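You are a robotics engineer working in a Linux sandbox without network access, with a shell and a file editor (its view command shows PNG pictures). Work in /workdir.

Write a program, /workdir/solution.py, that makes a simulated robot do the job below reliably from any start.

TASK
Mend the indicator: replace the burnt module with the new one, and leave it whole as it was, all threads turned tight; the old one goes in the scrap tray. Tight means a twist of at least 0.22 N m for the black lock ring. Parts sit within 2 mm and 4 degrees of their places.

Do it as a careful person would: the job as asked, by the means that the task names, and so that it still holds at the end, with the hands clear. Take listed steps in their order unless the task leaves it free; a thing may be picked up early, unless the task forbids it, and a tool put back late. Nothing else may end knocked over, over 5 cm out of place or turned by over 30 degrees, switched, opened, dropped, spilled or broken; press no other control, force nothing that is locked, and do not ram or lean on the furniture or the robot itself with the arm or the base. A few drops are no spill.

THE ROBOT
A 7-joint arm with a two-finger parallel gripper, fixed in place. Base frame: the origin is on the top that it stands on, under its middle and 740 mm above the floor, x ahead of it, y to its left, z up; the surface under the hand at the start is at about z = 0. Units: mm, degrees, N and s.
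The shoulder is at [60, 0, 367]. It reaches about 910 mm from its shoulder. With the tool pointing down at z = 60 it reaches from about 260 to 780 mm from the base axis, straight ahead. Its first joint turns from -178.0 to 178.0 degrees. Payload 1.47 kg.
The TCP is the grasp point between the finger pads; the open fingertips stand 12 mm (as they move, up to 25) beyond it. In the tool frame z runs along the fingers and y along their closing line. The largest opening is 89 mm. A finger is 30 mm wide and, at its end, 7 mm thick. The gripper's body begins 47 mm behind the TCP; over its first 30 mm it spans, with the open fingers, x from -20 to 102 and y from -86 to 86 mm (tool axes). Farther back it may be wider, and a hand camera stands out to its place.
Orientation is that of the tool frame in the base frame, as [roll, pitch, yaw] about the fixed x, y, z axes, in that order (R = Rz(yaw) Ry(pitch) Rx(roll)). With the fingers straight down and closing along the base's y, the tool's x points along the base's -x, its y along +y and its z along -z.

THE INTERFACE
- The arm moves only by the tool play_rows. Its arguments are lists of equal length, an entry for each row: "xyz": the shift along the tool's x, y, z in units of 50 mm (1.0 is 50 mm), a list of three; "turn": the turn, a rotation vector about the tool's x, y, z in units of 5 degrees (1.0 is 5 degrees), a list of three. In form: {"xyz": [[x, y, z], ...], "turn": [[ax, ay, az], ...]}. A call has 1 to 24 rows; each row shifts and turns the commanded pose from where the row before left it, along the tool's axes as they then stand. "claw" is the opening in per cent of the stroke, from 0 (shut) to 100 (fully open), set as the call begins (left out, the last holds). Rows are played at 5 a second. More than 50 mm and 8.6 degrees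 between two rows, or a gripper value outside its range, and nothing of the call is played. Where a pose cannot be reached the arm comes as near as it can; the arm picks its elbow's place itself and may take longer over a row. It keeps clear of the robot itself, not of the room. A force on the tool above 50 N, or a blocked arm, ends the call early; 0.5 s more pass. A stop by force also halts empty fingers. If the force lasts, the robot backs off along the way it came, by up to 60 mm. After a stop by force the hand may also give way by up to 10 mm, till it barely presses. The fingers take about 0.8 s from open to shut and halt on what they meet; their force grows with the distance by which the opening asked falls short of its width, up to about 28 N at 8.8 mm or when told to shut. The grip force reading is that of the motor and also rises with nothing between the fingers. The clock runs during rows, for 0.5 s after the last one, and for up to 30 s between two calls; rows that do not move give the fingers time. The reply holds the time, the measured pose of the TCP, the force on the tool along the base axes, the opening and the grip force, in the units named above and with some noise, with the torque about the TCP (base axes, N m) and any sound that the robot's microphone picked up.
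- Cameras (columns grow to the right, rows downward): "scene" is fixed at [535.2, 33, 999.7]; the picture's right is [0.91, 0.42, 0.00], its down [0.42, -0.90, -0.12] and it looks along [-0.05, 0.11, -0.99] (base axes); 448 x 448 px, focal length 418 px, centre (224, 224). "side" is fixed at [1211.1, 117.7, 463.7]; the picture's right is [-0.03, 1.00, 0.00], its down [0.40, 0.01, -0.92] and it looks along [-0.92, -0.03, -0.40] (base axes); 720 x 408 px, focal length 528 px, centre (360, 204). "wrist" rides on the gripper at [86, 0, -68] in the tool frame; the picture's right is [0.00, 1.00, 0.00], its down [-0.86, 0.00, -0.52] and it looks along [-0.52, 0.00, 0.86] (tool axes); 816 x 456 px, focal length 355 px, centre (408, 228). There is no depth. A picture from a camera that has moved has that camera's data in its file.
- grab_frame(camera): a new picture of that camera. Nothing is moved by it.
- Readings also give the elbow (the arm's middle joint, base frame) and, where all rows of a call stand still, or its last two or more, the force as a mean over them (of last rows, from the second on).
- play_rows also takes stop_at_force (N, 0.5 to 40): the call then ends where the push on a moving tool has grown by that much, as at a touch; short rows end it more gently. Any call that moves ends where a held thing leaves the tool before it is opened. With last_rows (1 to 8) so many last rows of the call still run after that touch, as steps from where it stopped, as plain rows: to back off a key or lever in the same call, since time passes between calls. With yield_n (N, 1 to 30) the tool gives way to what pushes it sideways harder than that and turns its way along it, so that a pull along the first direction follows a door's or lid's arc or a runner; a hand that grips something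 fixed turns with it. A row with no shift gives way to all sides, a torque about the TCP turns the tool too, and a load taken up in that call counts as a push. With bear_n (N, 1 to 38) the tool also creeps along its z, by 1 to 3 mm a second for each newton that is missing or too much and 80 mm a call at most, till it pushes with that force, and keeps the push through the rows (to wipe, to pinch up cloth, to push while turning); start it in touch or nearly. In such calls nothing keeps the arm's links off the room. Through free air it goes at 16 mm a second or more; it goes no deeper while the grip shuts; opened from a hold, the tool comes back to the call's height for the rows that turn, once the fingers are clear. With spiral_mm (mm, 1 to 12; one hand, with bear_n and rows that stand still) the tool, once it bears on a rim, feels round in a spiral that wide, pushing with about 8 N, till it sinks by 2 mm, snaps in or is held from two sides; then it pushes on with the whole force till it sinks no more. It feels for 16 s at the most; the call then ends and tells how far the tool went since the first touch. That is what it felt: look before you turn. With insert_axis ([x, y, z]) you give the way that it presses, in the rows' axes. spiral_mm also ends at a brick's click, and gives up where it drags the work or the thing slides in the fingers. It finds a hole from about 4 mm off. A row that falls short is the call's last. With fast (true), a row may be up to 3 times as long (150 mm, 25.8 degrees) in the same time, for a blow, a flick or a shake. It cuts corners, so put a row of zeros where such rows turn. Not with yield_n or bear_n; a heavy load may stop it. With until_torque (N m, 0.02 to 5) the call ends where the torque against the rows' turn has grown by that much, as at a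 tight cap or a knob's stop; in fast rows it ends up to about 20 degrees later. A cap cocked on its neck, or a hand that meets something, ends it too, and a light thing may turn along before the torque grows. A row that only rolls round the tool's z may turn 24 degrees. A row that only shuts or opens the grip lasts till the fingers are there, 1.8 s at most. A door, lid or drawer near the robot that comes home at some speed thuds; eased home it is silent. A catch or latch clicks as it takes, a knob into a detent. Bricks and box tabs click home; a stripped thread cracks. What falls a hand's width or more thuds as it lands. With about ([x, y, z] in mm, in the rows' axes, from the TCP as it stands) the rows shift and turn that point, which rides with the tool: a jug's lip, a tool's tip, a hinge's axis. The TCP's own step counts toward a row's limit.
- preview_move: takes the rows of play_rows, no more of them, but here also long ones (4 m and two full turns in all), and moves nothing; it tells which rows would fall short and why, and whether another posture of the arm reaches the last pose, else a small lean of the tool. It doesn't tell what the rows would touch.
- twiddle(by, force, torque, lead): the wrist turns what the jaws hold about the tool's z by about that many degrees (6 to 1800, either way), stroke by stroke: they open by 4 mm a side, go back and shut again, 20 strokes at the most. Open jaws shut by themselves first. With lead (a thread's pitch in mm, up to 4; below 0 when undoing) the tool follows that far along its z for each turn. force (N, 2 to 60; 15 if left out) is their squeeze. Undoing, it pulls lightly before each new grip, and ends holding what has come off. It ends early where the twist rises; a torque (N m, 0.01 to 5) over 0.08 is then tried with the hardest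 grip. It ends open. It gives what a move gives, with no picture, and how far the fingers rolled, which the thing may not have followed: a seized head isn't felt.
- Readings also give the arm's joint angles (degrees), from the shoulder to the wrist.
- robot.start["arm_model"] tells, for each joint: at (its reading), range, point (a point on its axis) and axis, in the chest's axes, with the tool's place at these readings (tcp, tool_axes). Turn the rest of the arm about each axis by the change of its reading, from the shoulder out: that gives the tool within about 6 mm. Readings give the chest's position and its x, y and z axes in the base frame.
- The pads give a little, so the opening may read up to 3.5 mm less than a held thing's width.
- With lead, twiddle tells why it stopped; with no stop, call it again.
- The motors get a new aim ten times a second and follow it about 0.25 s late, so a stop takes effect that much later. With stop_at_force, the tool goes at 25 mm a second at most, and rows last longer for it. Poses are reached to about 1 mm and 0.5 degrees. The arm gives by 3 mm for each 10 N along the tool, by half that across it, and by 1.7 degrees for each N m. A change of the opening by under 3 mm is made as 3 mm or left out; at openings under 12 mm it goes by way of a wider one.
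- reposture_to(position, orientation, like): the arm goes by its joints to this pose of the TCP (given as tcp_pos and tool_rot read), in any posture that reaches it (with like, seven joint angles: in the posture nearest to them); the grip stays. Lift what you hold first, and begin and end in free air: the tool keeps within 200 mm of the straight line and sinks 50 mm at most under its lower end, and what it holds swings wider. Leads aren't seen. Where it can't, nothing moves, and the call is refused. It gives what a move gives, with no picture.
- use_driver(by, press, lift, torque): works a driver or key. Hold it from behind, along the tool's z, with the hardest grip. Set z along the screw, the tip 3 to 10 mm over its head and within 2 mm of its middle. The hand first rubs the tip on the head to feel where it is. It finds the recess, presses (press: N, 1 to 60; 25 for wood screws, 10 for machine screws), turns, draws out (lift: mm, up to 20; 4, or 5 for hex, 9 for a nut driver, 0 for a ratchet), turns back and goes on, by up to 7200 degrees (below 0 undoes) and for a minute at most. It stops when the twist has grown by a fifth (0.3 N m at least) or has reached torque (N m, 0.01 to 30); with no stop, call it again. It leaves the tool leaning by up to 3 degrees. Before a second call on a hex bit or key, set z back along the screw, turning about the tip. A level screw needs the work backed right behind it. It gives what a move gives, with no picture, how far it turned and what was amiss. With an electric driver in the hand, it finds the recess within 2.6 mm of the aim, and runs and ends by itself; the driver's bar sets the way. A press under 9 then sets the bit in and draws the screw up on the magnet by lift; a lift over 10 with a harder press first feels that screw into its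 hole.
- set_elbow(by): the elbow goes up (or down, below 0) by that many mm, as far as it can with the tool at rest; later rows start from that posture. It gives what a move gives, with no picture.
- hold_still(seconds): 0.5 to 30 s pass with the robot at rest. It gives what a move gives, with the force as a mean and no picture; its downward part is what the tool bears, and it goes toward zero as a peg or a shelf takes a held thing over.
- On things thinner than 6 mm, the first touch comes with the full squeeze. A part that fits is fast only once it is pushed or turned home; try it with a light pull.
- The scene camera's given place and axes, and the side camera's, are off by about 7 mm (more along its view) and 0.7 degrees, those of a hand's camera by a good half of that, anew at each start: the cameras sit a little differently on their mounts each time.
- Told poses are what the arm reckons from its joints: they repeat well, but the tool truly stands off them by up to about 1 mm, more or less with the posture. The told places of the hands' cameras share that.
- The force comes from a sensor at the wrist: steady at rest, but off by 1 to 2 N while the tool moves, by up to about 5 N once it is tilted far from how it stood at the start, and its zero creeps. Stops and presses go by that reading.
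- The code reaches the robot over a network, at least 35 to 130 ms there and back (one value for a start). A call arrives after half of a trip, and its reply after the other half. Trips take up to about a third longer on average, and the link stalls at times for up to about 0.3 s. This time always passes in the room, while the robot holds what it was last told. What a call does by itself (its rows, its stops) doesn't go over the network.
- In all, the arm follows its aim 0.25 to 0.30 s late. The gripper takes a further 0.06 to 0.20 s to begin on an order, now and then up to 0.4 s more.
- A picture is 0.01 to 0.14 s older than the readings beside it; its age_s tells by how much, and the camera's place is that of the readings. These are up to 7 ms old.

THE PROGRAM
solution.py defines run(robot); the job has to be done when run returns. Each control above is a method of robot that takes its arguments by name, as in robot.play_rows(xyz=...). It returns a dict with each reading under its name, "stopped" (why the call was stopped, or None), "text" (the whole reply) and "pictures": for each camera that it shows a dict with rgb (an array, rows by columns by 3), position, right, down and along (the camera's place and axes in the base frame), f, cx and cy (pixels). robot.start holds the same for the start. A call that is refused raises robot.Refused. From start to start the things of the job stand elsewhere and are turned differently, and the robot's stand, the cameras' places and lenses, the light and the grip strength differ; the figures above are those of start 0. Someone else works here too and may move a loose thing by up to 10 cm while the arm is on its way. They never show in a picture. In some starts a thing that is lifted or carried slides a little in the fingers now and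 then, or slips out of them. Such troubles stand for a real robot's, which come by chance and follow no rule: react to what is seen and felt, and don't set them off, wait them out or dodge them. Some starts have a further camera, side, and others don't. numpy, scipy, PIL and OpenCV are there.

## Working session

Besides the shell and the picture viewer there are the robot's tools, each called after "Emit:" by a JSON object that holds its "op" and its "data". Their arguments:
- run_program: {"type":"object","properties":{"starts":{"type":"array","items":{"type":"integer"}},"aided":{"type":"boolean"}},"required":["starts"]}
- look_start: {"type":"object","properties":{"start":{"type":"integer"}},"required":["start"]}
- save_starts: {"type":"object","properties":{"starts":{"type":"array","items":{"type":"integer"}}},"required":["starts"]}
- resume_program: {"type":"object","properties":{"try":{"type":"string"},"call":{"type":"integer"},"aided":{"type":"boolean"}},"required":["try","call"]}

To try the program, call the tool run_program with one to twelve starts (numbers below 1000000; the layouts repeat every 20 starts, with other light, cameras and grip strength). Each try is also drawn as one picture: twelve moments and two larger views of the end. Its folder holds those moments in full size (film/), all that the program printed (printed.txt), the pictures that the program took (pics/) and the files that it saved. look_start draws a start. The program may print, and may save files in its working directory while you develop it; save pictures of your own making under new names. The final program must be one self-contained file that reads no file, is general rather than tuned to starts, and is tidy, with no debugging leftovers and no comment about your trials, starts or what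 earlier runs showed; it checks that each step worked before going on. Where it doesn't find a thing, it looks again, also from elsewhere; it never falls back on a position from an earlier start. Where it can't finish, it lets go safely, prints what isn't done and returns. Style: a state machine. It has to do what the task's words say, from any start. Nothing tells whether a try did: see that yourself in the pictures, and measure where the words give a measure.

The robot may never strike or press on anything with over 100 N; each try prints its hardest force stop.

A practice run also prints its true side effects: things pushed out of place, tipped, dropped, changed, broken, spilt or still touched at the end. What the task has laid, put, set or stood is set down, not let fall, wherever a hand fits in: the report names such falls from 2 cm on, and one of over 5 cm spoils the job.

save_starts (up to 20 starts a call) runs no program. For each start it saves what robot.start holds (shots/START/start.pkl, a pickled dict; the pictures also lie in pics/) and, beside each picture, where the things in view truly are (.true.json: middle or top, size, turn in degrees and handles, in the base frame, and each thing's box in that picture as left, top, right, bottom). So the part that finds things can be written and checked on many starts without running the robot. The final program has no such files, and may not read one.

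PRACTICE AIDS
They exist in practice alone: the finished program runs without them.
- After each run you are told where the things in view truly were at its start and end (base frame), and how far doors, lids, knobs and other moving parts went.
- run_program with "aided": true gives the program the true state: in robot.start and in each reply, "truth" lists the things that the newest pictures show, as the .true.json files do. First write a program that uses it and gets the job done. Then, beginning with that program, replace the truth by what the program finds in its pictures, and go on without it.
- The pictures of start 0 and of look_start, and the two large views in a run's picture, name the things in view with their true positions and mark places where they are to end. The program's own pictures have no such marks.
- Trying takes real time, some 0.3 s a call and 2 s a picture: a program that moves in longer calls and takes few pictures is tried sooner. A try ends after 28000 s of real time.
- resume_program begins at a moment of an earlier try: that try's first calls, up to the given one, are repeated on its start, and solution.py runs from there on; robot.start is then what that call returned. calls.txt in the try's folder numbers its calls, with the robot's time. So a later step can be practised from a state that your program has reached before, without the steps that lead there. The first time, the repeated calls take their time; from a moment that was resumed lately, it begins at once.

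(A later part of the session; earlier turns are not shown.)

```bash
cd /workdir && cat src/a*.py src/b*.py src/c*.py
```

```text
"""Replaces the burnt module of an indicator lamp.

The hand camera is calibrated on the indicator's plate. Every part is then found by laying its
outline on the pictures, and a state machine strips the lamp and builds it up again.
"""
from contextlib import suppress
from enum import Enum, auto
from functools import cached_property
from itertools import chain, product

import cv2
import numpy as np
from numpy.lib.stride_tricks import sliding_window_view
from scipy import ndimage
from scipy.spatial.transform import Rotation

UP = np.array([0.0, 0.0, 1.0])
SHOULDER = np.array([60.0, 0.0, 367.0])
FLANGE = 247.0
STROKE = 89.0
HIGH = 340.0


class Trouble(Exception):
    """A step did not work; the state machine may try it again."""


class Missing(Trouble):
    """A thing was not found, from any side."""


class Dropped(Trouble):
    """The held part has left the fingers."""


# ---------------------------------------------------------------- geometry

def wrap(angle):
    return (angle + 180.0) % 360.0 - 180.0


def first(items):
    return items[0]


def at(xy, z):
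    """Places at the level z."""
    xy = np.asarray(xy, float)[..., :2]
    return np.concatenate([xy, np.broadcast_to(z, xy.shape[:-1])[..., None]], axis=-1)


def apart(here, there):
    """Distance across the table."""
    return np.linalg.norm(np.asarray(here)[..., :2] - np.asarray(there)[..., :2], axis=-1)


def direction(heading, lean=90.0):
    """The unit vector that leans from the vertical towards heading."""
    heading, lean = np.radians([heading, lean])
    return np.array([np.sin(lean) * np.cos(heading), np.sin(lean) * np.sin(heading), np.cos(lean)])


def bearing(vector):
    return float(np.degrees(np.arctan2(vector[1], vector[0])))


def tilt(axis):
    return float(np.degrees(np.arccos(np.clip(axis[2], -1.0, 1.0))))


def radial(pos):
    return bearing(pos[:2] - SHOULDER[:2])


def turned(rotvec):
    return Rotation.from_rotvec(rotvec, degrees=True).as_matrix()


def frame(axis):
    """Some axes whose z is axis."""
    side = np.cross([0.0, 1.0, 0.0] if abs(axis[1]) < 0.9 else [1.0, 0.0, 0.0], axis)
    side /= np.linalg.norm(side)
    return np.stack([side, np.cross(axis, side), axis], axis=1)


# ---------------------------------------------------------------- the arm

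def attitude(heading, pitch=0.0):
    """Tool axes with a level closing line; the camera lies towards heading, and pitch raises it."""
    return Rotation.from_euler('ZYX', [heading, -pitch, 180.0], degrees=True).as_matrix()


def within_reach(pos, heading, pitch):
    """Whether the arm takes a pose with its joints well inside their ranges."""
    flange = pos - FLANGE * attitude(heading, pitch)[:, 2] - SHOULDER
    return np.hypot(*flange[:2]) > 232.0 and np.linalg.norm(flange) < 700.0 and abs(wrap(heading - radial(pos))) < 111.0


def route(start, end, step):
    """Poses on a way that bends round the shoulder; the wrist never rolls through its dead zone."""
    start, end = (np.array([apart(pos, SHOULDER), radial(pos), pos[2], wrap(heading - radial(pos)), pitch])
                  for pos, heading, pitch in (start, end))
    way = end - start
    way[1] = wrap(way[1])
    length = np.linalg.norm([way[0], np.radians(way[1]) * max(start[0], end[0]), way[2]])
    count = int(np.ceil(max(1.0, length / step, np.hypot(way[1] + way[3], way[4]) / 7.5)))
    return [(at(SHOULDER + radius * direction(angle), z), angle + roll, pitch)
            for radius, angle, z, roll, pitch in np.linspace(start, start + way, count + 1)[1:]]


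def fingertip(width):
    """How far the fingertips stand beyond the TCP at an opening."""
    return float(np.interp(width, [22, 32, 40, 48, 58, 70, 89], [25.6, 25.2, 24.6, 23.5, 21.8, 19.0, 12.5]))


def finger_boxes(width, tip, grow=0.0):
    """Boxes (low, high) in the tool frame that hold the fingers."""
    boxes = []
    for half, thick, near, far in ((15.0, 7.5, 0.0, 15.0), (16.0, 13.0, 15.0, 39.0), (18.0, 36.0, 39.0, 73.0)):
        for side in (-1.0, 1.0):
            inner, outer = side * width / 2, side * (width / 2 + thick + grow)
            boxes.append((np.array([-half - grow, min(inner, outer), tip - far]),
                          np.array([half + grow, max(inner, outer), tip - near + grow])))
    return boxes


def box_points(boxes, spacing):
    """Points on the lower face and the two x faces of each box."""
    points = []
    for low, high in boxes:
        x, y, z = (np.linspace(a, b, int((b - a) / spacing) + 2) for a, b in zip(low, high))
        points += product(x, y, z[-1:])
        points += product(x[[0, -1]], y, z[:-1:2])
    return np.array(points)


BODY = box_points([((-20.0, -86.0, -77.0), (102.0, 86.0, -47.0)), ((-55.0, -60.0, -260.0), (115.0, 60.0, -77.0))], 16.0)


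class Arm:
    """Moves in base coordinates, reckoned from the measured pose."""

    def __init__(self, robot):
        self.robot = robot
        self.held_width = None
        self.read(robot.start)

    @property
    def pose(self):
        return self.pos, self.heading, self.pitch

    @property
    def skew(self):
        """How far the elbow or the wrist has wandered to one side, where the arm is less exact and may get stuck."""
        return max(abs(self.joints[2]), abs(self.joints[4]))

    def read(self, reply):
        self.pos = np.array(reply['tcp_pos'], float)
        self.rot = Rotation.from_euler('xyz', reply['tool_rot'], degrees=True).as_matrix()
        self.pitch, self.heading = -reply['tool_rot'][1], reply['tool_rot'][2]
        self.width = reply['grip_width']
        self.twist = reply['wrist_torque'][2]
        self.joints = reply['joint angles']
        stop = reply.get('stopped') or ''
        if self.held_width is not None and ('left the tool' in stop or self.width < 0.3 * self.held_width):
            self.held_width = None
            raise Dropped('it slipped out of the fingers')
        return stop

    def play(self, xyz, turn, **options):
        """Plays up to 24 rows; tells whether a stop that was asked for ended them."""
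        stop = self.read(self.robot.play_rows(xyz=xyz, turn=turn, **options))
        if stop and 'asked' not in stop:
            raise Trouble(stop)
        return bool(stop)

    def move(self, pos, heading, pitch=0.0, step=30.0, **options):
        poses = route(self.pose, (pos, heading, pitch), step)
        for begin in range(0, len(poses), 23):
            here, rot, xyz, turn = self.pos, self.rot, [], []
            for there, *angles in poses[begin:begin + 23]:
                goal = attitude(*angles)
                xyz.append((rot.T @ (there - here) / 50.0).tolist())
                turn.append((Rotation.from_matrix(rot.T @ goal).as_rotvec(degrees=True) / 5.0).tolist())
                here, rot = there, goal
            if self.play(xyz + [[0, 0, 0]], turn + [[0, 0, 0]], **options):
                return True
        return False

    def settle(self, pos, heading, pitch=0.0):
        """Corrects the pose until it reads as near to pos as the arm's steps allow."""
        for within in (0.35, 0.4, 0.45, 0.55, 0.65, 0.8, 1.0, 2.0):
            if apart(self.pos, pos) < within and abs(self.pos[2] - pos[2]) < 0.6 + within \
                    and max(abs(wrap(self.heading - heading)), abs(self.pitch - pitch)) < 0.6 + within:
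                return
            self.move(pos, heading, pitch, step=15.0)
        raise Trouble('the arm does not reach its aim')

    def feel(self, shift, force, step, wag=0.0):
        """Goes straight by shift until the tool is pushed back with force; tells whether it was.

        With wag it twists to and fro about the vertical, by so much a row, so that friction doesn't jam a close fit."""
        count = int(np.ceil(np.linalg.norm(shift) / step))
        row = (self.rot.T @ shift / max(count, 1) / 50.0).tolist()
        turns = [(sign * wag / 5.0 * self.rot[2]).tolist() for sign in (1, 1, -1, -1, -1, -1, 1, 1) * 3]
        chunks = [min(24, count - done) for done in range(0, count, 24)]
        return any(self.play([row] * rows, turns[:rows], stop_at_force=force) for rows in chunks)

    def screw(self, angle, lead, step, **options):
        """Rolls about the tool's z, clockwise from above, and advances by lead for each turn."""
        count = int(np.ceil(abs(angle) / step))
        part = angle / count
        return self.play([[0, 0, lead * part / 360.0 / 50.0]] * count, [[0, 0, part / 5.0]] * count, **options)

    def open(self, width):
        self.held_width = None
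        self.play([[0, 0, 0]], [[0, 0, 0]], claw=min(100.0, 100.0 * width / STROKE))

    def shut(self):
        self.play([[0, 0, 0]], [[0, 0, 0]], claw=0.0)

    def rest(self):
        self.read(self.robot.hold_still(seconds=0.5))

    def unfold(self, heading):
        """Goes high up, into the posture with the elbow up and the wrist in the middle of its range."""
        pos = at(SHOULDER + 400.0 * direction(heading), HIGH)
        self.move(at(self.pos, max(HIGH, self.pos[2])), self.heading, self.pitch)
        try:
            self.read(self.robot.reposture_to(position=pos.tolist(), orientation=[180.0, 0.0, heading],
                                              like=[heading, -15.0, 0.0, 130.0, 0.0, 65.0, 0.0]))
        except self.robot.Refused:
            self.move(pos, heading)


# ---------------------------------------------------------------- pictures

def crosses_box(eye, points, low, high):
    """Which lines of sight from eye to points pass through a box."""
    way = points - eye
    way = np.where(np.abs(way) < 1e-9, 1e-9, way)
    lower, upper = (low - eye) / way, (high - eye) / way
    enter, leave = np.minimum(lower, upper).max(axis=-1), np.maximum(lower, upper).min(axis=-1)
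    return (enter < leave) & (enter < 1.0) & (leave > 0.0)


def firmness(slope):
    """Between 0 for the picture's grain and 1 for a clear edge."""
    return np.clip((slope - 0.12) / 0.45, 0.0, 1.0)


class View:
    """One picture with its camera; hand is the pose and opening of the gripper that carries the camera."""

    def __init__(self, picture, eye=None, hand=None):
        self.rgb = np.asarray(picture['rgb'], np.float32)
        self.tone = cv2.GaussianBlur(np.sqrt(self.rgb + 12.0), (0, 0), 0.7)
        self.f, self.middle = picture['f'], np.array([picture['cx'], picture['cy']]) - 0.5
        self.told_eye = np.array(picture['position'] if eye is None else eye, float)
        self.told_axes = np.array([picture[name] for name in ('right', 'down', 'along')], float)
        self.hand = hand
        self.remount(np.zeros(6))

    @cached_property
    def coarse(self):
        """The same view at half the size, in which a rough guess still meets the edges."""
        right, down, along = self.axes
        cx, cy = (self.middle + 0.5) / 2
        rgb = cv2.resize(self.rgb, None, fx=0.5, fy=0.5, interpolation=cv2.INTER_AREA)
        return View(dict(rgb=rgb, f=self.f / 2, cx=cx, cy=cy, right=right, down=down, along=along), self.eye, self.hand)

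    def remount(self, mount):
        """Corrects the camera by a shift and a turn in its own axes."""
        self.eye = self.told_eye + mount[:3] @ self.told_axes
        self.axes = turned(mount[3:]) @ self.told_axes

    def project(self, points):
        local = (points - self.eye) @ self.axes.T
        return self.middle + self.f * local[..., :2] / np.maximum(local[..., 2:], 1e-3)

    def cast(self, pixels, z):
        """Where the rays through pixels meet the level z."""
        rays = (pixels - self.middle) / self.f @ self.axes[:2] + self.axes[2]
        return self.eye + rays * (z - self.eye[2]) / np.minimum(rays[..., 2:], -1e-3)

    def scale(self, point):
        """Pixels for each mm at a point."""
        return self.f / max((point - self.eye) @ self.axes[2], 40.0)

    def sample(self, image, pixels):
        """The image's values at rows of pixels; zero outside it."""
        return cv2.remap(image, np.clip(pixels, -9.0, 9000.0).astype(np.float32), None, cv2.INTER_LINEAR)

    def sees(self, points):
        """Which points lie in the picture and are not behind a finger."""
        pixels = self.project(points)
        seen = np.all((pixels > 4.0) & (pixels < np.array(self.rgb.shape[1::-1]) - 5.0), axis=-1)
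        if self.hand is not None:
            pos, rot, width = self.hand
            eye, local = (self.eye - pos) @ rot, (points - pos) @ rot
            for low, high in finger_boxes(width - 0.6, fingertip(width), 1.8):
                seen &= ~crosses_box(eye, local, low, high)
        return seen

    @cached_property
    def colours(self):
        hue, vivid, bright = cv2.split(cv2.cvtColor(cv2.GaussianBlur(self.rgb, (0, 0), 0.8) / 255.0, cv2.COLOR_RGB2HSV))
        mat = (hue > 145) & (hue < 203) & (vivid > 0.2) & (bright > 0.08)
        usual = np.median(bright[mat]) if mat.any() else 0.35
        masks = {'mat': mat,
                 'amber': (hue > 16) & (hue < 37) & (vivid > 0.5) & (bright > 0.28),
                 'yellow': (hue > 38) & (hue < 58) & (vivid > 0.42) & (bright > 0.15),
                 'red': ((hue < 12) | (hue > 345)) & (vivid > 0.42) & (bright > 0.15),
                 'pale': (vivid < 0.27) & (bright > 0.85 * usual),
                 'dark': ~mat & (vivid < 0.55) & (bright < 1.15 * usual)}
        return {name: mask.astype(np.float32) for name, mask in masks.items()}

    @cached_property
    def field(self):
        """Edges as vectors at twice their normal's angle, so that clutter cancels along a line."""
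        dx, dy = (cv2.Sobel(self.tone, -1, *order) / 8.0 for order in ((1, 0), (0, 1)))
        xx, yy, xy = (cv2.GaussianBlur(part.sum(axis=2), (0, 0), 0.6) for part in (dx * dx, dy * dy, dx * dy))
        return np.stack([xx - yy, 2.0 * xy], axis=2) * (firmness(np.sqrt(xx + yy)) / (xx + yy + 1e-9))[..., None]

    def normals(self, points, tangents):
        pixels = self.project(points)
        along = self.project(points + 0.1 * tangents) - pixels
        return pixels, along[:, ::-1] * [1.0, -1.0] / (np.linalg.norm(along, axis=1, keepdims=True) + 1e-9)

    def scan(self, points, tangents, reach):
        """Slides model lines over the picture; gives the share of them on edges at best, and that shift."""
        seen = self.sees(points)
        if seen.sum() < max(10, 0.4 * len(points)):
            return 0.0, np.zeros(2)
        pixels, normals = self.normals(points[seen], tangents[seen])
        cells, reach = np.round(pixels).astype(int), int(reach)
        low, high = cells.min(axis=0), cells.max(axis=0)
        patch = cv2.warpAffine(self.field, np.float32([[1, 0, reach - low[0]], [0, 1, reach - low[1]]]),
                               tuple((high - low + 2 * reach + 1).tolist()), flags=cv2.INTER_NEAREST)
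        windows = sliding_window_view(patch, (2 * reach + 1,) * 2, axis=(0, 1))[tuple((cells - low).T[::-1])]
        wanted = np.stack([normals[:, 0] ** 2 - normals[:, 1] ** 2, 2.0 * normals.prod(axis=1)], axis=1)
        scores = np.tensordot(wanted.astype(np.float32), windows, 2) / max(len(cells), 0.75 * len(points))
        row, column = np.unravel_index(scores.argmax(), scores.shape)
        return float(scores[row, column]), np.array([column - reach, row - reach], float)

    def edges(self, points, tangents, reach):
        """For points of model lines: the nearest edge across each, its normal and its firmness."""
        pixels, normals = self.normals(points, tangents)
        steps = np.arange(-np.ceil(2 * reach) - 2, np.ceil(2 * reach) + 3) / 2.0
        line, along = pixels[:, None] + steps[:, None] * normals[:, None], normals[:, None, ::-1] * [-1.0, 1.0]
        colour = sum(self.sample(self.tone, line + s * along) for s in (-1.2, 0.0, 1.2)) / 3.0
        slope = np.linalg.norm(colour[:, 2:] - colour[:, :-2], axis=2)
        before, peak, after = slope[:, :-2], slope[:, 1:-1], slope[:, 2:]
        merit = (peak >= before) * (peak > after) * np.sqrt(np.minimum(peak, 2.5)) * np.exp(-(steps[2:-2] / reach) ** 2)
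        pick = np.arange(len(points)), merit.argmax(axis=1)
        bend = np.minimum(before[pick] - 2 * peak[pick] + after[pick], -1e-6)
        offsets = steps[2:-2][pick[1]] + 0.25 * np.clip((before[pick] - after[pick]) / bend, -1, 1)
        return pixels + offsets[:, None] * normals, normals, firmness(peak[pick]) * (merit[pick] > 0)

    def cover(self, points):
        """A mask of all that lies within the outline of points."""
        mask = np.zeros(self.rgb.shape[:2], np.uint8)
        hull = cv2.convexHull(np.round(np.clip(self.project(points), -3000, 3000)).astype(np.int32))
        return cv2.fillConvexPoly(mask, hull, 1) > 0

    def patches(self, mask, z, least, most):
        """The middles, at the level z, of the mask's patches whose area in square mm lies between two limits."""
        _, _, stats, pixels = cv2.connectedComponentsWithStats(mask.astype(np.uint8))
        return [middle for middle, area in zip(self.cast(pixels[1:], z), stats[1:, cv2.CC_STAT_AREA])
                if least < area / self.scale(middle) ** 2 < most and apart(middle, SHOULDER) < 900.0]


class Eyes:
    """Takes pictures. The hand camera's place is reckoned from the TCP and corrected by mount."""

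    def __init__(self, arm):
        self.arm, self.mount = arm, np.zeros(6)
        self.lever = None

    def look(self):
        arm = self.arm
        arm.rest()
        picture = arm.robot.grab_frame(camera='wrist')['pictures']['wrist']
        axes = np.array([picture[name] for name in ('right', 'down', 'along')], float)
        if self.lever is None:
            self.lever = axes @ (picture['position'] - arm.pos)
        view = View(picture, arm.pos + self.lever @ axes, (arm.pos, arm.rot, arm.width))
        view.remount(self.mount)
        return view

    def overview(self):
        return View(self.arm.robot.grab_frame(camera='scene')['pictures']['scene'])


def align(views, lines, place, spread, reaches, start=None):
    """Fits parameters so that model lines lie on the edges of the views.

    lines(values, view) gives points and tangents in the model's own frame, and place(values, view, points)
    puts such points into the base frame. spread tells how far each parameter may stray from start."""
    spread = np.array(spread, float)
    values = start = np.zeros(len(spread)) if start is None else start
    for reach in reaches:
        matches = []
        for view in views:
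            points, tangents = lines(values, view)
            world = place(values, view, points)
            tangents, seen = place(values, view, points + tangents) - world, view.sees(world)
            if seen.sum() >= 8:
                matches.append((view, points[seen], *view.edges(world[seen], tangents[seen], reach)))
        if not matches:
            break

        def misses(trial):
            return np.concatenate([((view.project(place(trial, view, points)) - found) * normals).sum(axis=1)
                                   for view, points, found, normals, _ in matches])

        trust = np.concatenate([match[4] for match in matches])
        miss = misses(values)
        slope = np.stack([(misses(values + 0.01 * unit) - miss) / 0.01 for unit in np.eye(len(values))], axis=1)
        step = np.zeros(len(values))
        for _ in range(4):
            weight = trust / (1.0 + ((miss + slope @ step) / (0.3 * reach)) ** 2) ** 2
            step = -np.linalg.solve(slope.T @ (weight[:, None] * slope) + np.diag(spread ** -2),
                                    slope.T @ (weight * miss) + (values - start) / spread ** 2)
        values = values + step
    return values


# ---------------------------------------------------------------- the parts

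class Shape:
    """A round body, given by its cross-section: (radius, height) corners, anticlockwise from its foot.

    Its own frame has the origin halfway up its axis. marks are circles drawn on its ends."""

    def __init__(self, section, marks=()):
        self.corners = np.array(section, float)
        self.radius, self.height = self.corners.max(axis=0)
        self.corners[:, 1] -= self.height / 2
        self.marks = [(r, z - self.height / 2) for r, z in marks]
        sides = np.roll(self.corners, -1, axis=0) - self.corners
        self.normals = sides[:, ::-1] * [1.0, -1.0] / np.linalg.norm(sides, axis=1, keepdims=True)
        self.solid = np.zeros((int(self.height * 8) + 17, int(self.radius * 8) + 9), np.uint8)
        cv2.fillPoly(self.solid, [np.round((self.corners + [0, self.height / 2 + 1]) * 8).astype(np.int32)], 1)
        self.hull = np.array([r * direction(angle) + z * UP for r, z in self.corners for angle in range(0, 360, 20)])

    def depth(self, axis):
        """How far the body reaches below its middle."""
        return -float((self.hull @ frame(axis)[2]).min())

    def contains(self, points):
        column = np.minimum(np.hypot(points[..., 0], points[..., 1]) * 8 + 0.5, self.solid.shape[1] - 1)
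        row = np.clip((points[..., 2] + self.height / 2 + 1) * 8 + 0.5, 0, self.solid.shape[0] - 1)
        return self.solid[row.astype(int), column.astype(int)] > 0

    def hides(self, eye, points):
        """Which points the body hides from eye."""
        way = eye - points
        way /= np.linalg.norm(way, axis=1, keepdims=True)
        size = np.hypot(self.radius, self.height / 2)
        depth = np.maximum(np.linspace(-size, size, 48) - (points * way).sum(axis=1, keepdims=True), 0.0)
        return self.contains(points[:, None] + depth[..., None] * way[:, None]).any(axis=1)

    def lines(self, eye, spacing=1.3):
        """The outline, rims and marks that show from eye, as points and tangents."""
        away, facing = np.hypot(eye[0], eye[1]) + 1e-6, np.arctan2(eye[1], eye[0])
        found = []

        def add(r, z, angle, normal, tangent=None):
            r, z, angle = np.broadcast_arrays(r, z, angle + facing)
            out = np.stack([np.cos(angle), np.sin(angle), 0 * angle], axis=1)
            points = r[:, None] * out + z[:, None] * UP
            way = out[:, [1, 0, 2]] * [-1.0, 1.0, 0.0] if tangent is None else tangent[0] * out + tangent[1] * UP
            found.append((points, way, points + 0.35 * (normal[0] * out + normal[1] * UP)))

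        def circle(r):
            return np.linspace(-np.pi, np.pi, int(2 * np.pi * r / spacing), endpoint=False)

        for k, (r, z) in enumerate(self.corners):
            before, after = self.normals[k - 1], self.normals[k]
            if r > 0 and before[0] * after[1] > before[1] * after[0]:
                angle = circle(r)
                lit = [n[0] * (away * np.cos(angle) - r) + n[1] * (eye[2] - z) > 0 for n in (before, after)]
                add(r, z, angle[lit[0] | lit[1] if before @ after < 0.82 else lit[0] ^ lit[1]], before + after)
            cosine = (r - after[1] * (eye[2] - z) / after[0]) / away if after[0] > 0.01 else 1.0
            if abs(cosine) < 1:
                side = self.corners[(k + 1) % len(self.corners)] - (r, z)
                count = max(1, int(np.linalg.norm(side) * away / np.linalg.norm(eye) / spacing))
                s = (np.arange(count) + 0.5) / count
                for angle in (np.arccos(cosine), -np.arccos(cosine)):
                    add(r + s * side[0], z + s * side[1], angle, after, side / np.linalg.norm(side))
        for r, z in self.marks:
            if (eye[2] - z) * z > 0:
                add(r, z, circle(r), (0.0, 2.0 * np.sign(z)))
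        points, tangents, lifted = (np.concatenate(column) for column in zip(*found))
        seen = ~self.hides(eye, lifted)
        return points[seen], tangents[seen]


def arc(r, z, radius, steps):
    """Corners of a rounded upper edge about (r, z)."""
    return [(r + radius * np.cos(angle), z + radius * np.sin(angle)) for angle in np.linspace(0, np.pi / 2, steps)]


class Part:
    """A part of the lamp, and where it was last known to be; centre is None while that isn't on the bench.

    width is what the jaws read on it, seat the height of its foot when it is put into the lamp, bite how far
    past its middle the fingertips reach, and colour a mask with the least share of the part that it covers."""

    def __init__(self, name, shape, width, seat, bite, colour):
        self.name, self.shape, self.width, self.seat, self.bite, self.colour = name, shape, width, seat, bite, colour
        self.centre, self.axis, self.fellows = None, UP, []

    def standing(self, xy, foot):
        """Its middle when it stands upright at that level."""
        return at(xy, foot + self.shape.height / 2)

    def hull(self, centre, axis):
        return centre + self.shape.hull @ frame(axis).T

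    def top(self, points, margin):
        if self.centre is None:
            return np.zeros(len(points))
        reach = apart(self.hull(self.centre, self.axis), self.centre).max()
        return (apart(points, self.centre) < reach + margin) * (self.centre[2] + self.shape.depth(-self.axis))

    def screens(self, centre):
        """The other parts that are near enough to hide some of it."""
        return [other for other in self.fellows if other.centre is not None
                and apart(other.centre, centre) < self.shape.radius + other.shape.radius + 15.0
                and other.centre[2] + other.shape.height / 2 > centre[2] - self.shape.height / 2]

    def lines(self, view, centre, rot, spacing=1.3):
        """The points and tangents that show in a view, in its own frame."""
        points, tangents = self.shape.lines((view.eye - centre) @ rot, spacing)
        for other in self.screens(centre):
            axes = frame(other.axis)
            clear = ~other.shape.hides((view.eye - other.centre) @ axes, (centre + points @ rot.T - other.centre) @ axes)
            points, tangents = points[clear], tangents[clear]
        return points, tangents

    def scan(self, view, centre, axis, reach):
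        """The best match within reach of centre, at the same height: its score and its place."""
        rot, scale = frame(axis), view.scale(centre)
        points, tangents = self.lines(view, centre, rot, max(1.3, 2.5 / scale))
        score, shift = view.scan(centre + points @ rot.T, tangents @ rot.T, reach * scale)
        return score, view.cast(view.project(centre) + shift, centre[2])

    def fit(self, views, centre, axis, spread, reaches=(6, 4, 3, 2.5, 2, 1.5, 1.5), axes=np.eye(3)):
        """Refines a pose; spread limits its shift along and its turn about each of axes."""
        rest = frame(axis)

        def pose(values):
            return centre + axes @ values[:3], turned(axes @ values[3:]) @ rest

        def place(values, view, points):
            middle, rot = pose(values)
            return middle + points @ rot.T

        middle, rot = pose(align(views, lambda values, view: self.lines(view, *pose(values)), place, spread, reaches))
        return middle, rot[:, 2]

    def likeness(self, view, centre, axis):
        """How well the picture shows the part in this pose, from 0 to 1."""
        score = self.scan(view, centre, axis, 0.0)[0]
        whole = view.cover(self.hull(centre, axis))
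        if score <= 0.0 or not whole.any():
            return 0.0
        bare = whole.copy()
        for other in self.screens(centre):
            bare &= ~view.cover(other.hull(other.centre, other.axis))
        name, least = self.colour
        return score * min(1.0, view.colours[name][bare if bare.sum() > 0.15 * whole.sum() else whole].mean() / least)


def lamp_parts():
    module = Shape([(0, 0), (11, 0), (11, 13.4), (0, 13.4)], [(5.3, 13.4)])
    reflector = Shape([(14.3, 0), (17.7, 0), (17.7, 18), (15.1, 18), (15.1, 24), (14, 24), (7.2, 15.4), (14.3, 15)])
    diffuser = Shape([(15.6, 0), (17.8, 0), (17.8, 12.5), (15.1, 15.7), (0, 15.7), (0, 7), (15.6, 7)])
    dome = Shape([(19, 0), (24.5, 0), *arc(23.5, 2.3, 1.0, 4), (21.1, 3.3), *arc(11.1, 33, 10.0, 8),
                  (0, 43), (0, 41), (12, 41), (19, 33)])
    ring = Shape([(25.1, 0), (28.7, 0), (28.7, 16), (21.7, 16), (21.7, 12), (25.1, 12)])
    parts = (Part('new module', module, 22.0, 44.0, 0.7, ('pale', 0.15)),
             Part('burnt module', module, 22.0, 44.0, 0.7, ('dark', 0.5)),
             Part('reflector', reflector, 35.3, 44.0, 6.0, ('pale', 0.1)),
             Part('diffuser', diffuser, 35.7, 62.0, 4.9, ('pale', 0.85)),
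             Part('dome', dome, 42.0, 44.0, 7.5, ('amber', 0.4)),
             Part('lock ring', ring, 57.6, 40.0, 6.0, ('dark', 0.25)))
    for part in parts:
        part.fellows = [other for other in parts if other is not part]
    return parts
```

```bash
cd /workdir && cat src/d*.py src/e*.py
```

```text
# ---------------------------------------------------------------- the bench

def rectangle(half, z):
    """Points and tangents along the sides of a level rectangle."""
    points, tangents = [], []
    for k, side in product((0, 1), (-1.0, 1.0)):
        along, across = np.eye(3)[k], np.eye(3)[1 - k]
        steps = np.arange(4.0 - half[k], half[k] - 3.9, 2.5)
        points.append(steps[:, None] * along + side * half[1 - k] * across + z * UP)
        tangents.append(np.tile(along, (len(steps), 1)))
    return np.vstack(points), np.vstack(tangents)


class Fixture:
    """A thing that stands flat on the table; pose is its x, y and yaw.

    It is sought where a patch of its colour has about the right size, and told by its edges."""

    def __init__(self, name, colour):
        self.name, self.colour, self.pose = name, colour, None

    @staticmethod
    def place(pose, points):
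        return at(pose, 0.0) + points @ turned(pose[2] * UP).T

    @staticmethod
    def local(pose, points):
        return (points - at(pose, 0.0)) @ turned(pose[2] * UP)

    def inside(self, points, half, margin=0.0):
        return np.all(np.abs(self.local(self.pose, points)[..., :2]) < np.add(half, margin), axis=-1)

    def match(self, view, pose, reach):
        """The best match within reach of pose: its score and its pose."""
        points, tangents = self.lines(self.local(pose, view.eye))
        middle = at(pose, 16.0)
        score, shift = view.scan(self.place(pose, points), tangents @ turned(pose[2] * UP).T, reach * view.scale(middle))
        return score, np.append(view.cast(view.project(middle) + shift, middle[2])[:2], pose[2])

    def refine(self, view, pose):
        pose = align([view], lambda values, _: self.lines(self.local(values, view.eye)),
                     lambda values, _, points: self.place(values, points), (4.0, 4.0, 3.0), (4, 3, 2, 2), pose)
        return self.match(view, pose, 0.0)[0], pose

    def spot(self, view):
        """The score and the pose of the best match anywhere in the view."""
        found = [(0.0, None)]
        for middle in view.patches(view.colours[self.colour], *self.PATCH):
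            rough = view.coarse if view.scale(middle) > 1.3 else view
            trials = [self.match(rough, np.append(middle[:2], yaw), self.REACH) for yaw in range(0, 180, 3)]
            found.append(self.refine(view, max(trials, key=first)[1]))
        return max(found, key=first)


class Lamp(Fixture):
    """The indicator's fixed part: a plate with two clamps that hold the threaded base."""

    HALF, PATCH, REACH = (70.0, 45.0), (70.0, 700.0, 3200.0), 14.0
    STACK = Shape([(0, 0), (30, 0), (30, 52), (22, 52), (22, 88), (0, 88)])
    TIGHT = 35.0

    def __init__(self, dome):
        super().__init__('indicator', 'amber')
        self.dome = dome
        rim = np.array([direction(angle) for angle in range(0, 360, 24)])
        bolts = [(at(xy, 14.5) + 3.5 * rim, np.cross(UP, rim)) for xy in product((-60.0, 60.0), (-35.0, 35.0))]
        self.plate = [np.vstack(column) for column in zip(rectangle(self.HALF, 12.0), *bolts)]
        self.hull = np.array([*product((-72.0, 72.0), (-47.0, 47.0), (0.0, 15.0)), *product((-63.0, 63.0), (-26.0, 26.0), (48.0,))])

    def lines(self, eye):
        """The edges of the plate, its bolts and the upper part of the dome."""
        stack, dome = self.STACK.height / 2 * UP, self.dome.standing((0.0, 0.0), self.dome.seat)
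        clear = ~self.STACK.hides(eye - stack, self.plate[0] - stack)
        points, tangents = self.dome.shape.lines(eye - dome, 2.0)
        upper = points[:, 2] > -9.0
        return np.vstack([self.plate[0][clear], dome + points[upper]]), np.vstack([self.plate[1][clear], tangents[upper]])

    def top(self, points, margin):
        away = apart(points, self.pose) - margin
        return np.select([away < 13.0, away < 26.0, self.inside(points, (63.0, 11.0), margin), self.inside(points, self.HALF, margin)],
                         [48.0, 44.0, 28.0, 12.0])

    def calibrate(self, views, mount, reaches):
        """Fits the camera's mount and the lamp's pose to all views; gives the mount and the middle score."""
        def lines(values, view):
            view.remount(values[:6])
            return self.lines(self.local(values[6:], view.eye))

        def place(values, view, points):
            view.remount(values[:6])
            return self.place(values[6:], points)

        values = align(views, lines, place, (5, 5, 5, 0.5, 0.5, 0.5, 9, 9, 3), reaches, np.append(mount, self.pose))
        self.pose = values[6:]
        for view in views:
            view.remount(values[:6])
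        return values[:6], np.median([self.match(view, self.pose, 0.0)[0] for view in views])


class Tray(Fixture):
    HALF, PATCH, REACH = (55.0, 50.0), (12.0, 2000.0, 17000.0), 36.0
    FLOOR, RIM, WALL = 4.0, 20.0, 3.0
    hull = np.array([*product((-57.0, 57.0), (-52.0, 52.0), (0.0, 21.0))])

    def lines(self, eye):
        return rectangle(self.HALF, self.RIM)

    def top(self, points, margin):
        return np.select([self.inside(points, self.HALF, -self.WALL - margin), self.inside(points, self.HALF, margin)],
                         [self.FLOOR, self.RIM])

    def follow(self, view):
        """Takes the tray's pose from a view; tells whether it shows there."""
        if self.pose is not None and self.match(view, self.pose, 1.5)[0] > 0.55:
            return True
        score, pose = self.spot(view)
        if score > 0.55:
            self.pose = pose
        return score > 0.55


class Bench:
    """How high things stand on the table: those that are known by their shapes, all else as a relief.

    blocked lists places where a load met something that wasn't known."""

    CELL, UNSEEN = 10.0, 280.0
    STAND = (np.array([-160.0, -120.0]), np.array([135.0, 215.0]), 100.0)

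    def __init__(self, lamp, trays, parts):
        self.lamp, self.trays, self.parts = lamp, trays, parts
        self.grid = np.stack(np.meshgrid(np.arange(-400.0, 1101.0, self.CELL), np.arange(-1000.0, 1001.0, self.CELL),
                                         indexing='ij'), axis=-1)
        self.carved = np.full(self.grid.shape[:2], self.UNSEEN)
        self.relief, self.blocked = self.carved.copy(), []

    @property
    def fixtures(self):
        return [fixture for fixture in (self.lamp, *self.trays) if fixture.pose is not None]

    def covers(self, view, fixtures, without=None):
        """A mask of these fixtures and of the parts whose places are known."""
        hulls = [fixture.place(fixture.pose, fixture.hull) for fixture in fixtures]
        hulls += [part.hull(part.centre, part.axis) for part in self.parts if part.centre is not None and part is not without]
        masks = [view.cover(hull) for hull in hulls if view.sees(hull).any()]
        return ndimage.binary_dilation(np.any(masks, axis=0), iterations=5) if masks else np.zeros(view.rgb.shape[:2], bool)

    def carve(self, view):
        """Lowers the relief to the lowest level through which the view shows the mat or a known thing."""
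        clear = ndimage.binary_opening((view.colours['mat'] > 0) | self.covers(view, self.fixtures), iterations=3)
        for level in np.arange(0.0, self.UNSEEN, 20.0):
            points = at(self.grid, level)
            free = (self.carved > level) & (view.sample(clear.astype(np.float32), view.project(points)) > 0.99)
            free[free] = view.sees(points[free])
            self.carved[free] = level
        self.relief = ndimage.maximum_filter(self.carved, 3)

    def rise(self, points):
        cells = np.round((points[..., :2] - self.grid[0, 0]) / self.CELL).astype(int)
        return self.relief[tuple(np.clip(cells, 0, np.subtract(self.relief.shape, 1)).T)]

    def top(self, points, margin=0.0, without=None):
        """The height of what stands at points, or within margin of them."""
        low, high, height = self.STAND
        stand = np.all((points[:, :2] > low - margin) & (points[:, :2] < high + margin), axis=1) * height
        things = [thing.top(points, margin) for thing in (*self.fixtures, *self.parts) if thing is not without]
        return np.max([self.rise(points), stand, *things], axis=0)

    def floor(self, xy, without=None):
        return self.top(at(xy, 0.0)[None], 0.0, without)[0]

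    def resting(self, part, xy):
        """The middle of a part that has come down upright at xy."""
        return part.standing(xy, part.seat if apart(xy, self.lamp.pose) < 10.0 else self.floor(xy, part))

    def free_spots(self, near):
        """Places with bare mat all round them, the handiest first."""
        points = at(self.grid.reshape(-1, 2), 0.0)
        bare = np.all([self.top(points) <= 0.0, *(apart(points, place) > 20.0 for place in self.blocked)], axis=0)
        room = ndimage.distance_transform_edt(bare.reshape(self.relief.shape)).ravel() * self.CELL
        cost = (apart(points, self.lamp.pose) + 0.3 * apart(points, near) + 3.0 * np.maximum(90.0 - room, 0.0)
                + 3.0 * np.maximum(np.abs(apart(points, SHOULDER) - 500.0) - 100.0, 0.0))
        return [points[k] for k in np.argsort(cost) if room[k] > 55.0][:200]

    def strays(self, view, part):
        """Where the view shows something small that isn't accounted for."""
        plain = sum(view.colours[name] for name in ('mat', 'yellow', 'red')) > 0
        foreign = ndimage.binary_opening(~plain & ~self.covers(view, [self.lamp], part))
        return [middle for middle in view.patches(foreign, 10.0, 120.0, 5000.0) if view.sees(middle) and self.rise(middle) < 50.0]


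# ---------------------------------------------------------------- the hand

def finger_points(width):
    return box_points(finger_boxes(width, fingertip(width)), 7.5)


def righting(lean):
    """The pitch at which a part stands upright whose axis is lean in the tool frame."""
    return float(np.degrees(np.arctan2(lean[0], -lean[2])))


class Hand:
    """Takes the gripper and its load about, clear of all that stands on the bench.

    offset and lean are the middle and the axis of the load in the tool frame; barred lists poses that the arm failed to take."""

    CRUISE, PITCHES = 55.0, (-30.0, 55.0)

    def __init__(self, arm, bench):
        self.arm, self.bench = arm, bench
        self.load = self.offset = self.lean = None
        self.barred = []

    def load_pose(self):
        return self.arm.pos + self.arm.rot @ self.offset, self.arm.rot @ self.lean

    def hold(self, part, centre, axis):
        arm = self.arm
        self.load, self.offset, self.lean = part, (centre - arm.pos) @ arm.rot, axis @ arm.rot
        arm.held_width, part.centre = arm.width, None

    def lose(self):
        """Notes that the load lies somewhere under the hand."""
        self.load.centre, self.load.axis = self.bench.resting(self.load, self.load_pose()[0]), UP
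        self.load = self.arm.held_width = None

    def outline(self):
        """Points of the fingers and the load, in the tool frame."""
        fingers = finger_points(self.arm.width)
        return fingers if self.load is None else np.vstack([fingers, self.load.hull(self.offset, self.lean)])

    def room(self, points, pos, rot, margin, without=None):
        """How far points of the tool frame are above what stands within margin of them."""
        world = pos + points @ rot.T
        return (world[:, 2] - self.bench.top(world, margin, without)).min()

    def safe_level(self, poses):
        """The lowest height at which the hand may pass through poses."""
        points, level = np.vstack([BODY, self.outline()]), 0.0
        for pos, heading, pitch in poses:
            world = at(pos, 0.0) + points @ attitude(heading, pitch).T
            level = max(level, (np.maximum(self.bench.top(world, 10.0) + 12.0, self.CRUISE) - world[:, 2]).max())
        return level

    def above(self, pos, heading, pitch):
        """The lowest place over pos that is safe even if the arm misses it by a little."""
        return at(pos, max(pos[2], self.safe_level([(pos + 4.0 * direction(way), heading, pitch) for way in (45, 135, 225, 315)])))

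    def attainable(self, pos, heading, pitch):
        """Whether the arm can come down to a pose from a safe height."""
        return all(apart(pos, place) > 15.0 or abs(wrap(heading - way)) + abs(pitch - slant) > 12.0 for place, way, slant in self.barred) \
            and within_reach(self.above(pos, heading, pitch), heading, pitch)

    def rise(self, level):
        arm = self.arm
        if level > arm.pos[2] + 1.0:
            arm.move(at(arm.pos, level), arm.heading, arm.pitch, step=15.0)

    def way_level(self, start, end):
        return self.safe_level([start, *route(start, end, 12.0)])

    def travel(self, pos, heading, pitch):
        """Goes up as far as the way needs, across and down."""
        arm = self.arm
        level = self.way_level(arm.pose, (pos, heading, pitch))
        self.rise(level)
        arm.move(at(pos, max(level, pos[2])), heading, pitch)
        if level > pos[2] + 1.0:
            arm.move(pos, heading, pitch, step=15.0)

    def hover(self, pos, heading, pitch):
        """Goes to pos, or as little above it as is safe; by way of the lamp to unfold the arm or to spare it a climb."""
        arm, lamp = self.arm, self.bench.lamp.pose
        pos = self.above(pos, heading, pitch)
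        if np.linalg.norm([*(arm.pos - pos), wrap(arm.heading - heading), arm.pitch - pitch]) < 2.0:
            return
        goal, hub = (pos, heading, pitch), (self.above(at(lamp, 0.0), radial(lamp), 0.0), radial(lamp), 0.0)
        climb = self.way_level(arm.pose, goal) - max(self.way_level(arm.pose, hub), self.way_level(hub, goal))
        if arm.skew > 32.0 or climb > 60.0:
            self.travel(*hub)
        if arm.skew > 28.0:
            arm.unfold(radial(lamp))
        self.travel(*goal)
        if np.linalg.norm(arm.pos - pos) > 6.0:
            self.barred.append(goal)
            raise Trouble('the arm does not get there')

    def vantage(self, point, distance, wish, shun=None):
        """A free pose that points at point from about that distance, with a heading near wish and unlike shun."""
        options = product(range(-180, 180, 15), range(-30, 41, 10))
        for swing, pitch in sorted(options, key=lambda option: abs(option[0]) + 9.0 * abs(option[1])):
            heading = wish + swing
            pos = point - distance * attitude(heading, pitch)[:, 2]
            if within_reach(pos, heading, pitch) and (shun is None or abs(wrap(heading - shun)) > 35.0):
                free = self.above(pos, heading, pitch)
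                if free[2] < pos[2] + 60.0 and self.attainable(pos, heading, pitch):
                    return free, heading, pitch
        raise Trouble('there is no way to look there')

    def grip_pose(self, part, wish):
        """A free pose and an opening to take a part with, so that it can be set down as upright as may be."""
        flat = abs(part.axis[2]) > np.cos(np.radians(6.0))
        options = []
        for heading in wish + np.arange(-180.0, 180.0, 15.0) if flat else bearing(part.axis) + np.array([0.0, 180.0]):
            square = righting(part.axis @ attitude(heading))
            for pitch in (*range(-30, 51, 10), *([] if flat or not -30.0 < square < 50.0 else [square])):
                needed = righting(part.axis @ attitude(heading, pitch))
                possible = np.clip(needed, *self.PITCHES)
                cost = abs(wrap(heading - wish)) / 8.0 + abs(pitch) + 1.2 * abs(possible) + 3.0 * abs(needed - possible)
                options += [(cost + 2.0 * lift + 14.0 - gap, heading, pitch, lift, 2.0 * part.shape.radius + gap)
                            for lift, gap in product((0.0, 2.0, 4.0, 6.0), (14.0, 7.0))]
        for _, heading, pitch, lift, opening in sorted(options):
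            rot = attitude(heading, pitch)
            bite = part.bite if part.axis @ rot[:, 2] < -0.8 else 6.0
            pos = part.centre + (bite - fingertip(part.width)) * rot[:, 2] + lift * UP
            fingers = box_points(finger_boxes(opening, fingertip(part.width)), 7.5)
            if within_reach(pos, heading, pitch) and self.room(fingers, pos, rot, 1.5, part) > 0.8 \
                    and self.room(BODY, pos, rot, 8.0) > 8.0 and self.attainable(pos, heading, pitch):
                return pos, heading, pitch, opening
        raise Trouble('the fingers do not get at it')

    def put_pose(self, spots, wish):
        """A free pose at which the load stands on one of spots, which are ranked."""
        upright = np.clip(righting(self.lean), *self.PITCHES)
        outline, fingers = self.outline(), finger_points(2.0 * self.load.shape.radius + 14.0)
        options = product(range(len(spots)), range(-90, 91, 30), (0, -10, 10, -20, 20))
        for rank, swing, slant in sorted(options, key=lambda option: option[0] + abs(option[1]) / 2.0 + 25.0 * abs(option[2])):
            spot, heading, pitch = spots[rank], wish + swing, upright + slant
            rot = attitude(heading, pitch)
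            pos = at(spot - rot @ self.offset, self.bench.floor(spot) - (outline @ rot[2]).min())
            if within_reach(pos, heading, pitch) and self.room(fingers, pos, rot, 3.0) > -1.0 \
                    and self.room(BODY, pos, rot, 10.0) > 10.0 and self.attainable(pos, heading, pitch):
                return pos, heading, pitch
        raise Trouble('there is no room to set it down')

    def reach_in(self, pos, heading, pitch):
        """Lowers the open fingers round a part."""
        arm = self.arm
        self.hover(pos, heading, pitch)
        if arm.feel(pos + 1.5 * UP - arm.pos, 5.0, 4.0):
            raise Trouble('the fingers land on something')
        arm.settle(pos, heading, pitch)

    def squeeze(self, part):
        self.arm.shut()
        width = self.arm.width
        if not part.width - 3.0 < width < 2.0 * part.shape.radius + 2.0:
            self.arm.open(width + 10.0)
            raise Trouble(f'the fingers shut at {width:.0f} mm')

    def lower(self, pos, heading, pitch):
        """Lowers the load till it touches; tells whether that is where it should."""
        arm = self.arm
        self.hover(pos, heading, pitch)
        touched = arm.feel((pos[2] + 7.0 - arm.pos[2]) * UP, 4.0, 4.0) or arm.feel(-14.0 * UP, 3.0, 1.0)
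        return touched and arm.pos[2] < pos[2] + 8.0

    def release(self):
        arm, part = self.arm, self.load
        part.centre, part.axis = self.load_pose()
        self.load = None
        arm.open(2.0 * part.shape.radius + 14.0)
        self.clear()

    def clear(self):
        self.rise(self.safe_level([self.arm.pose]))
```

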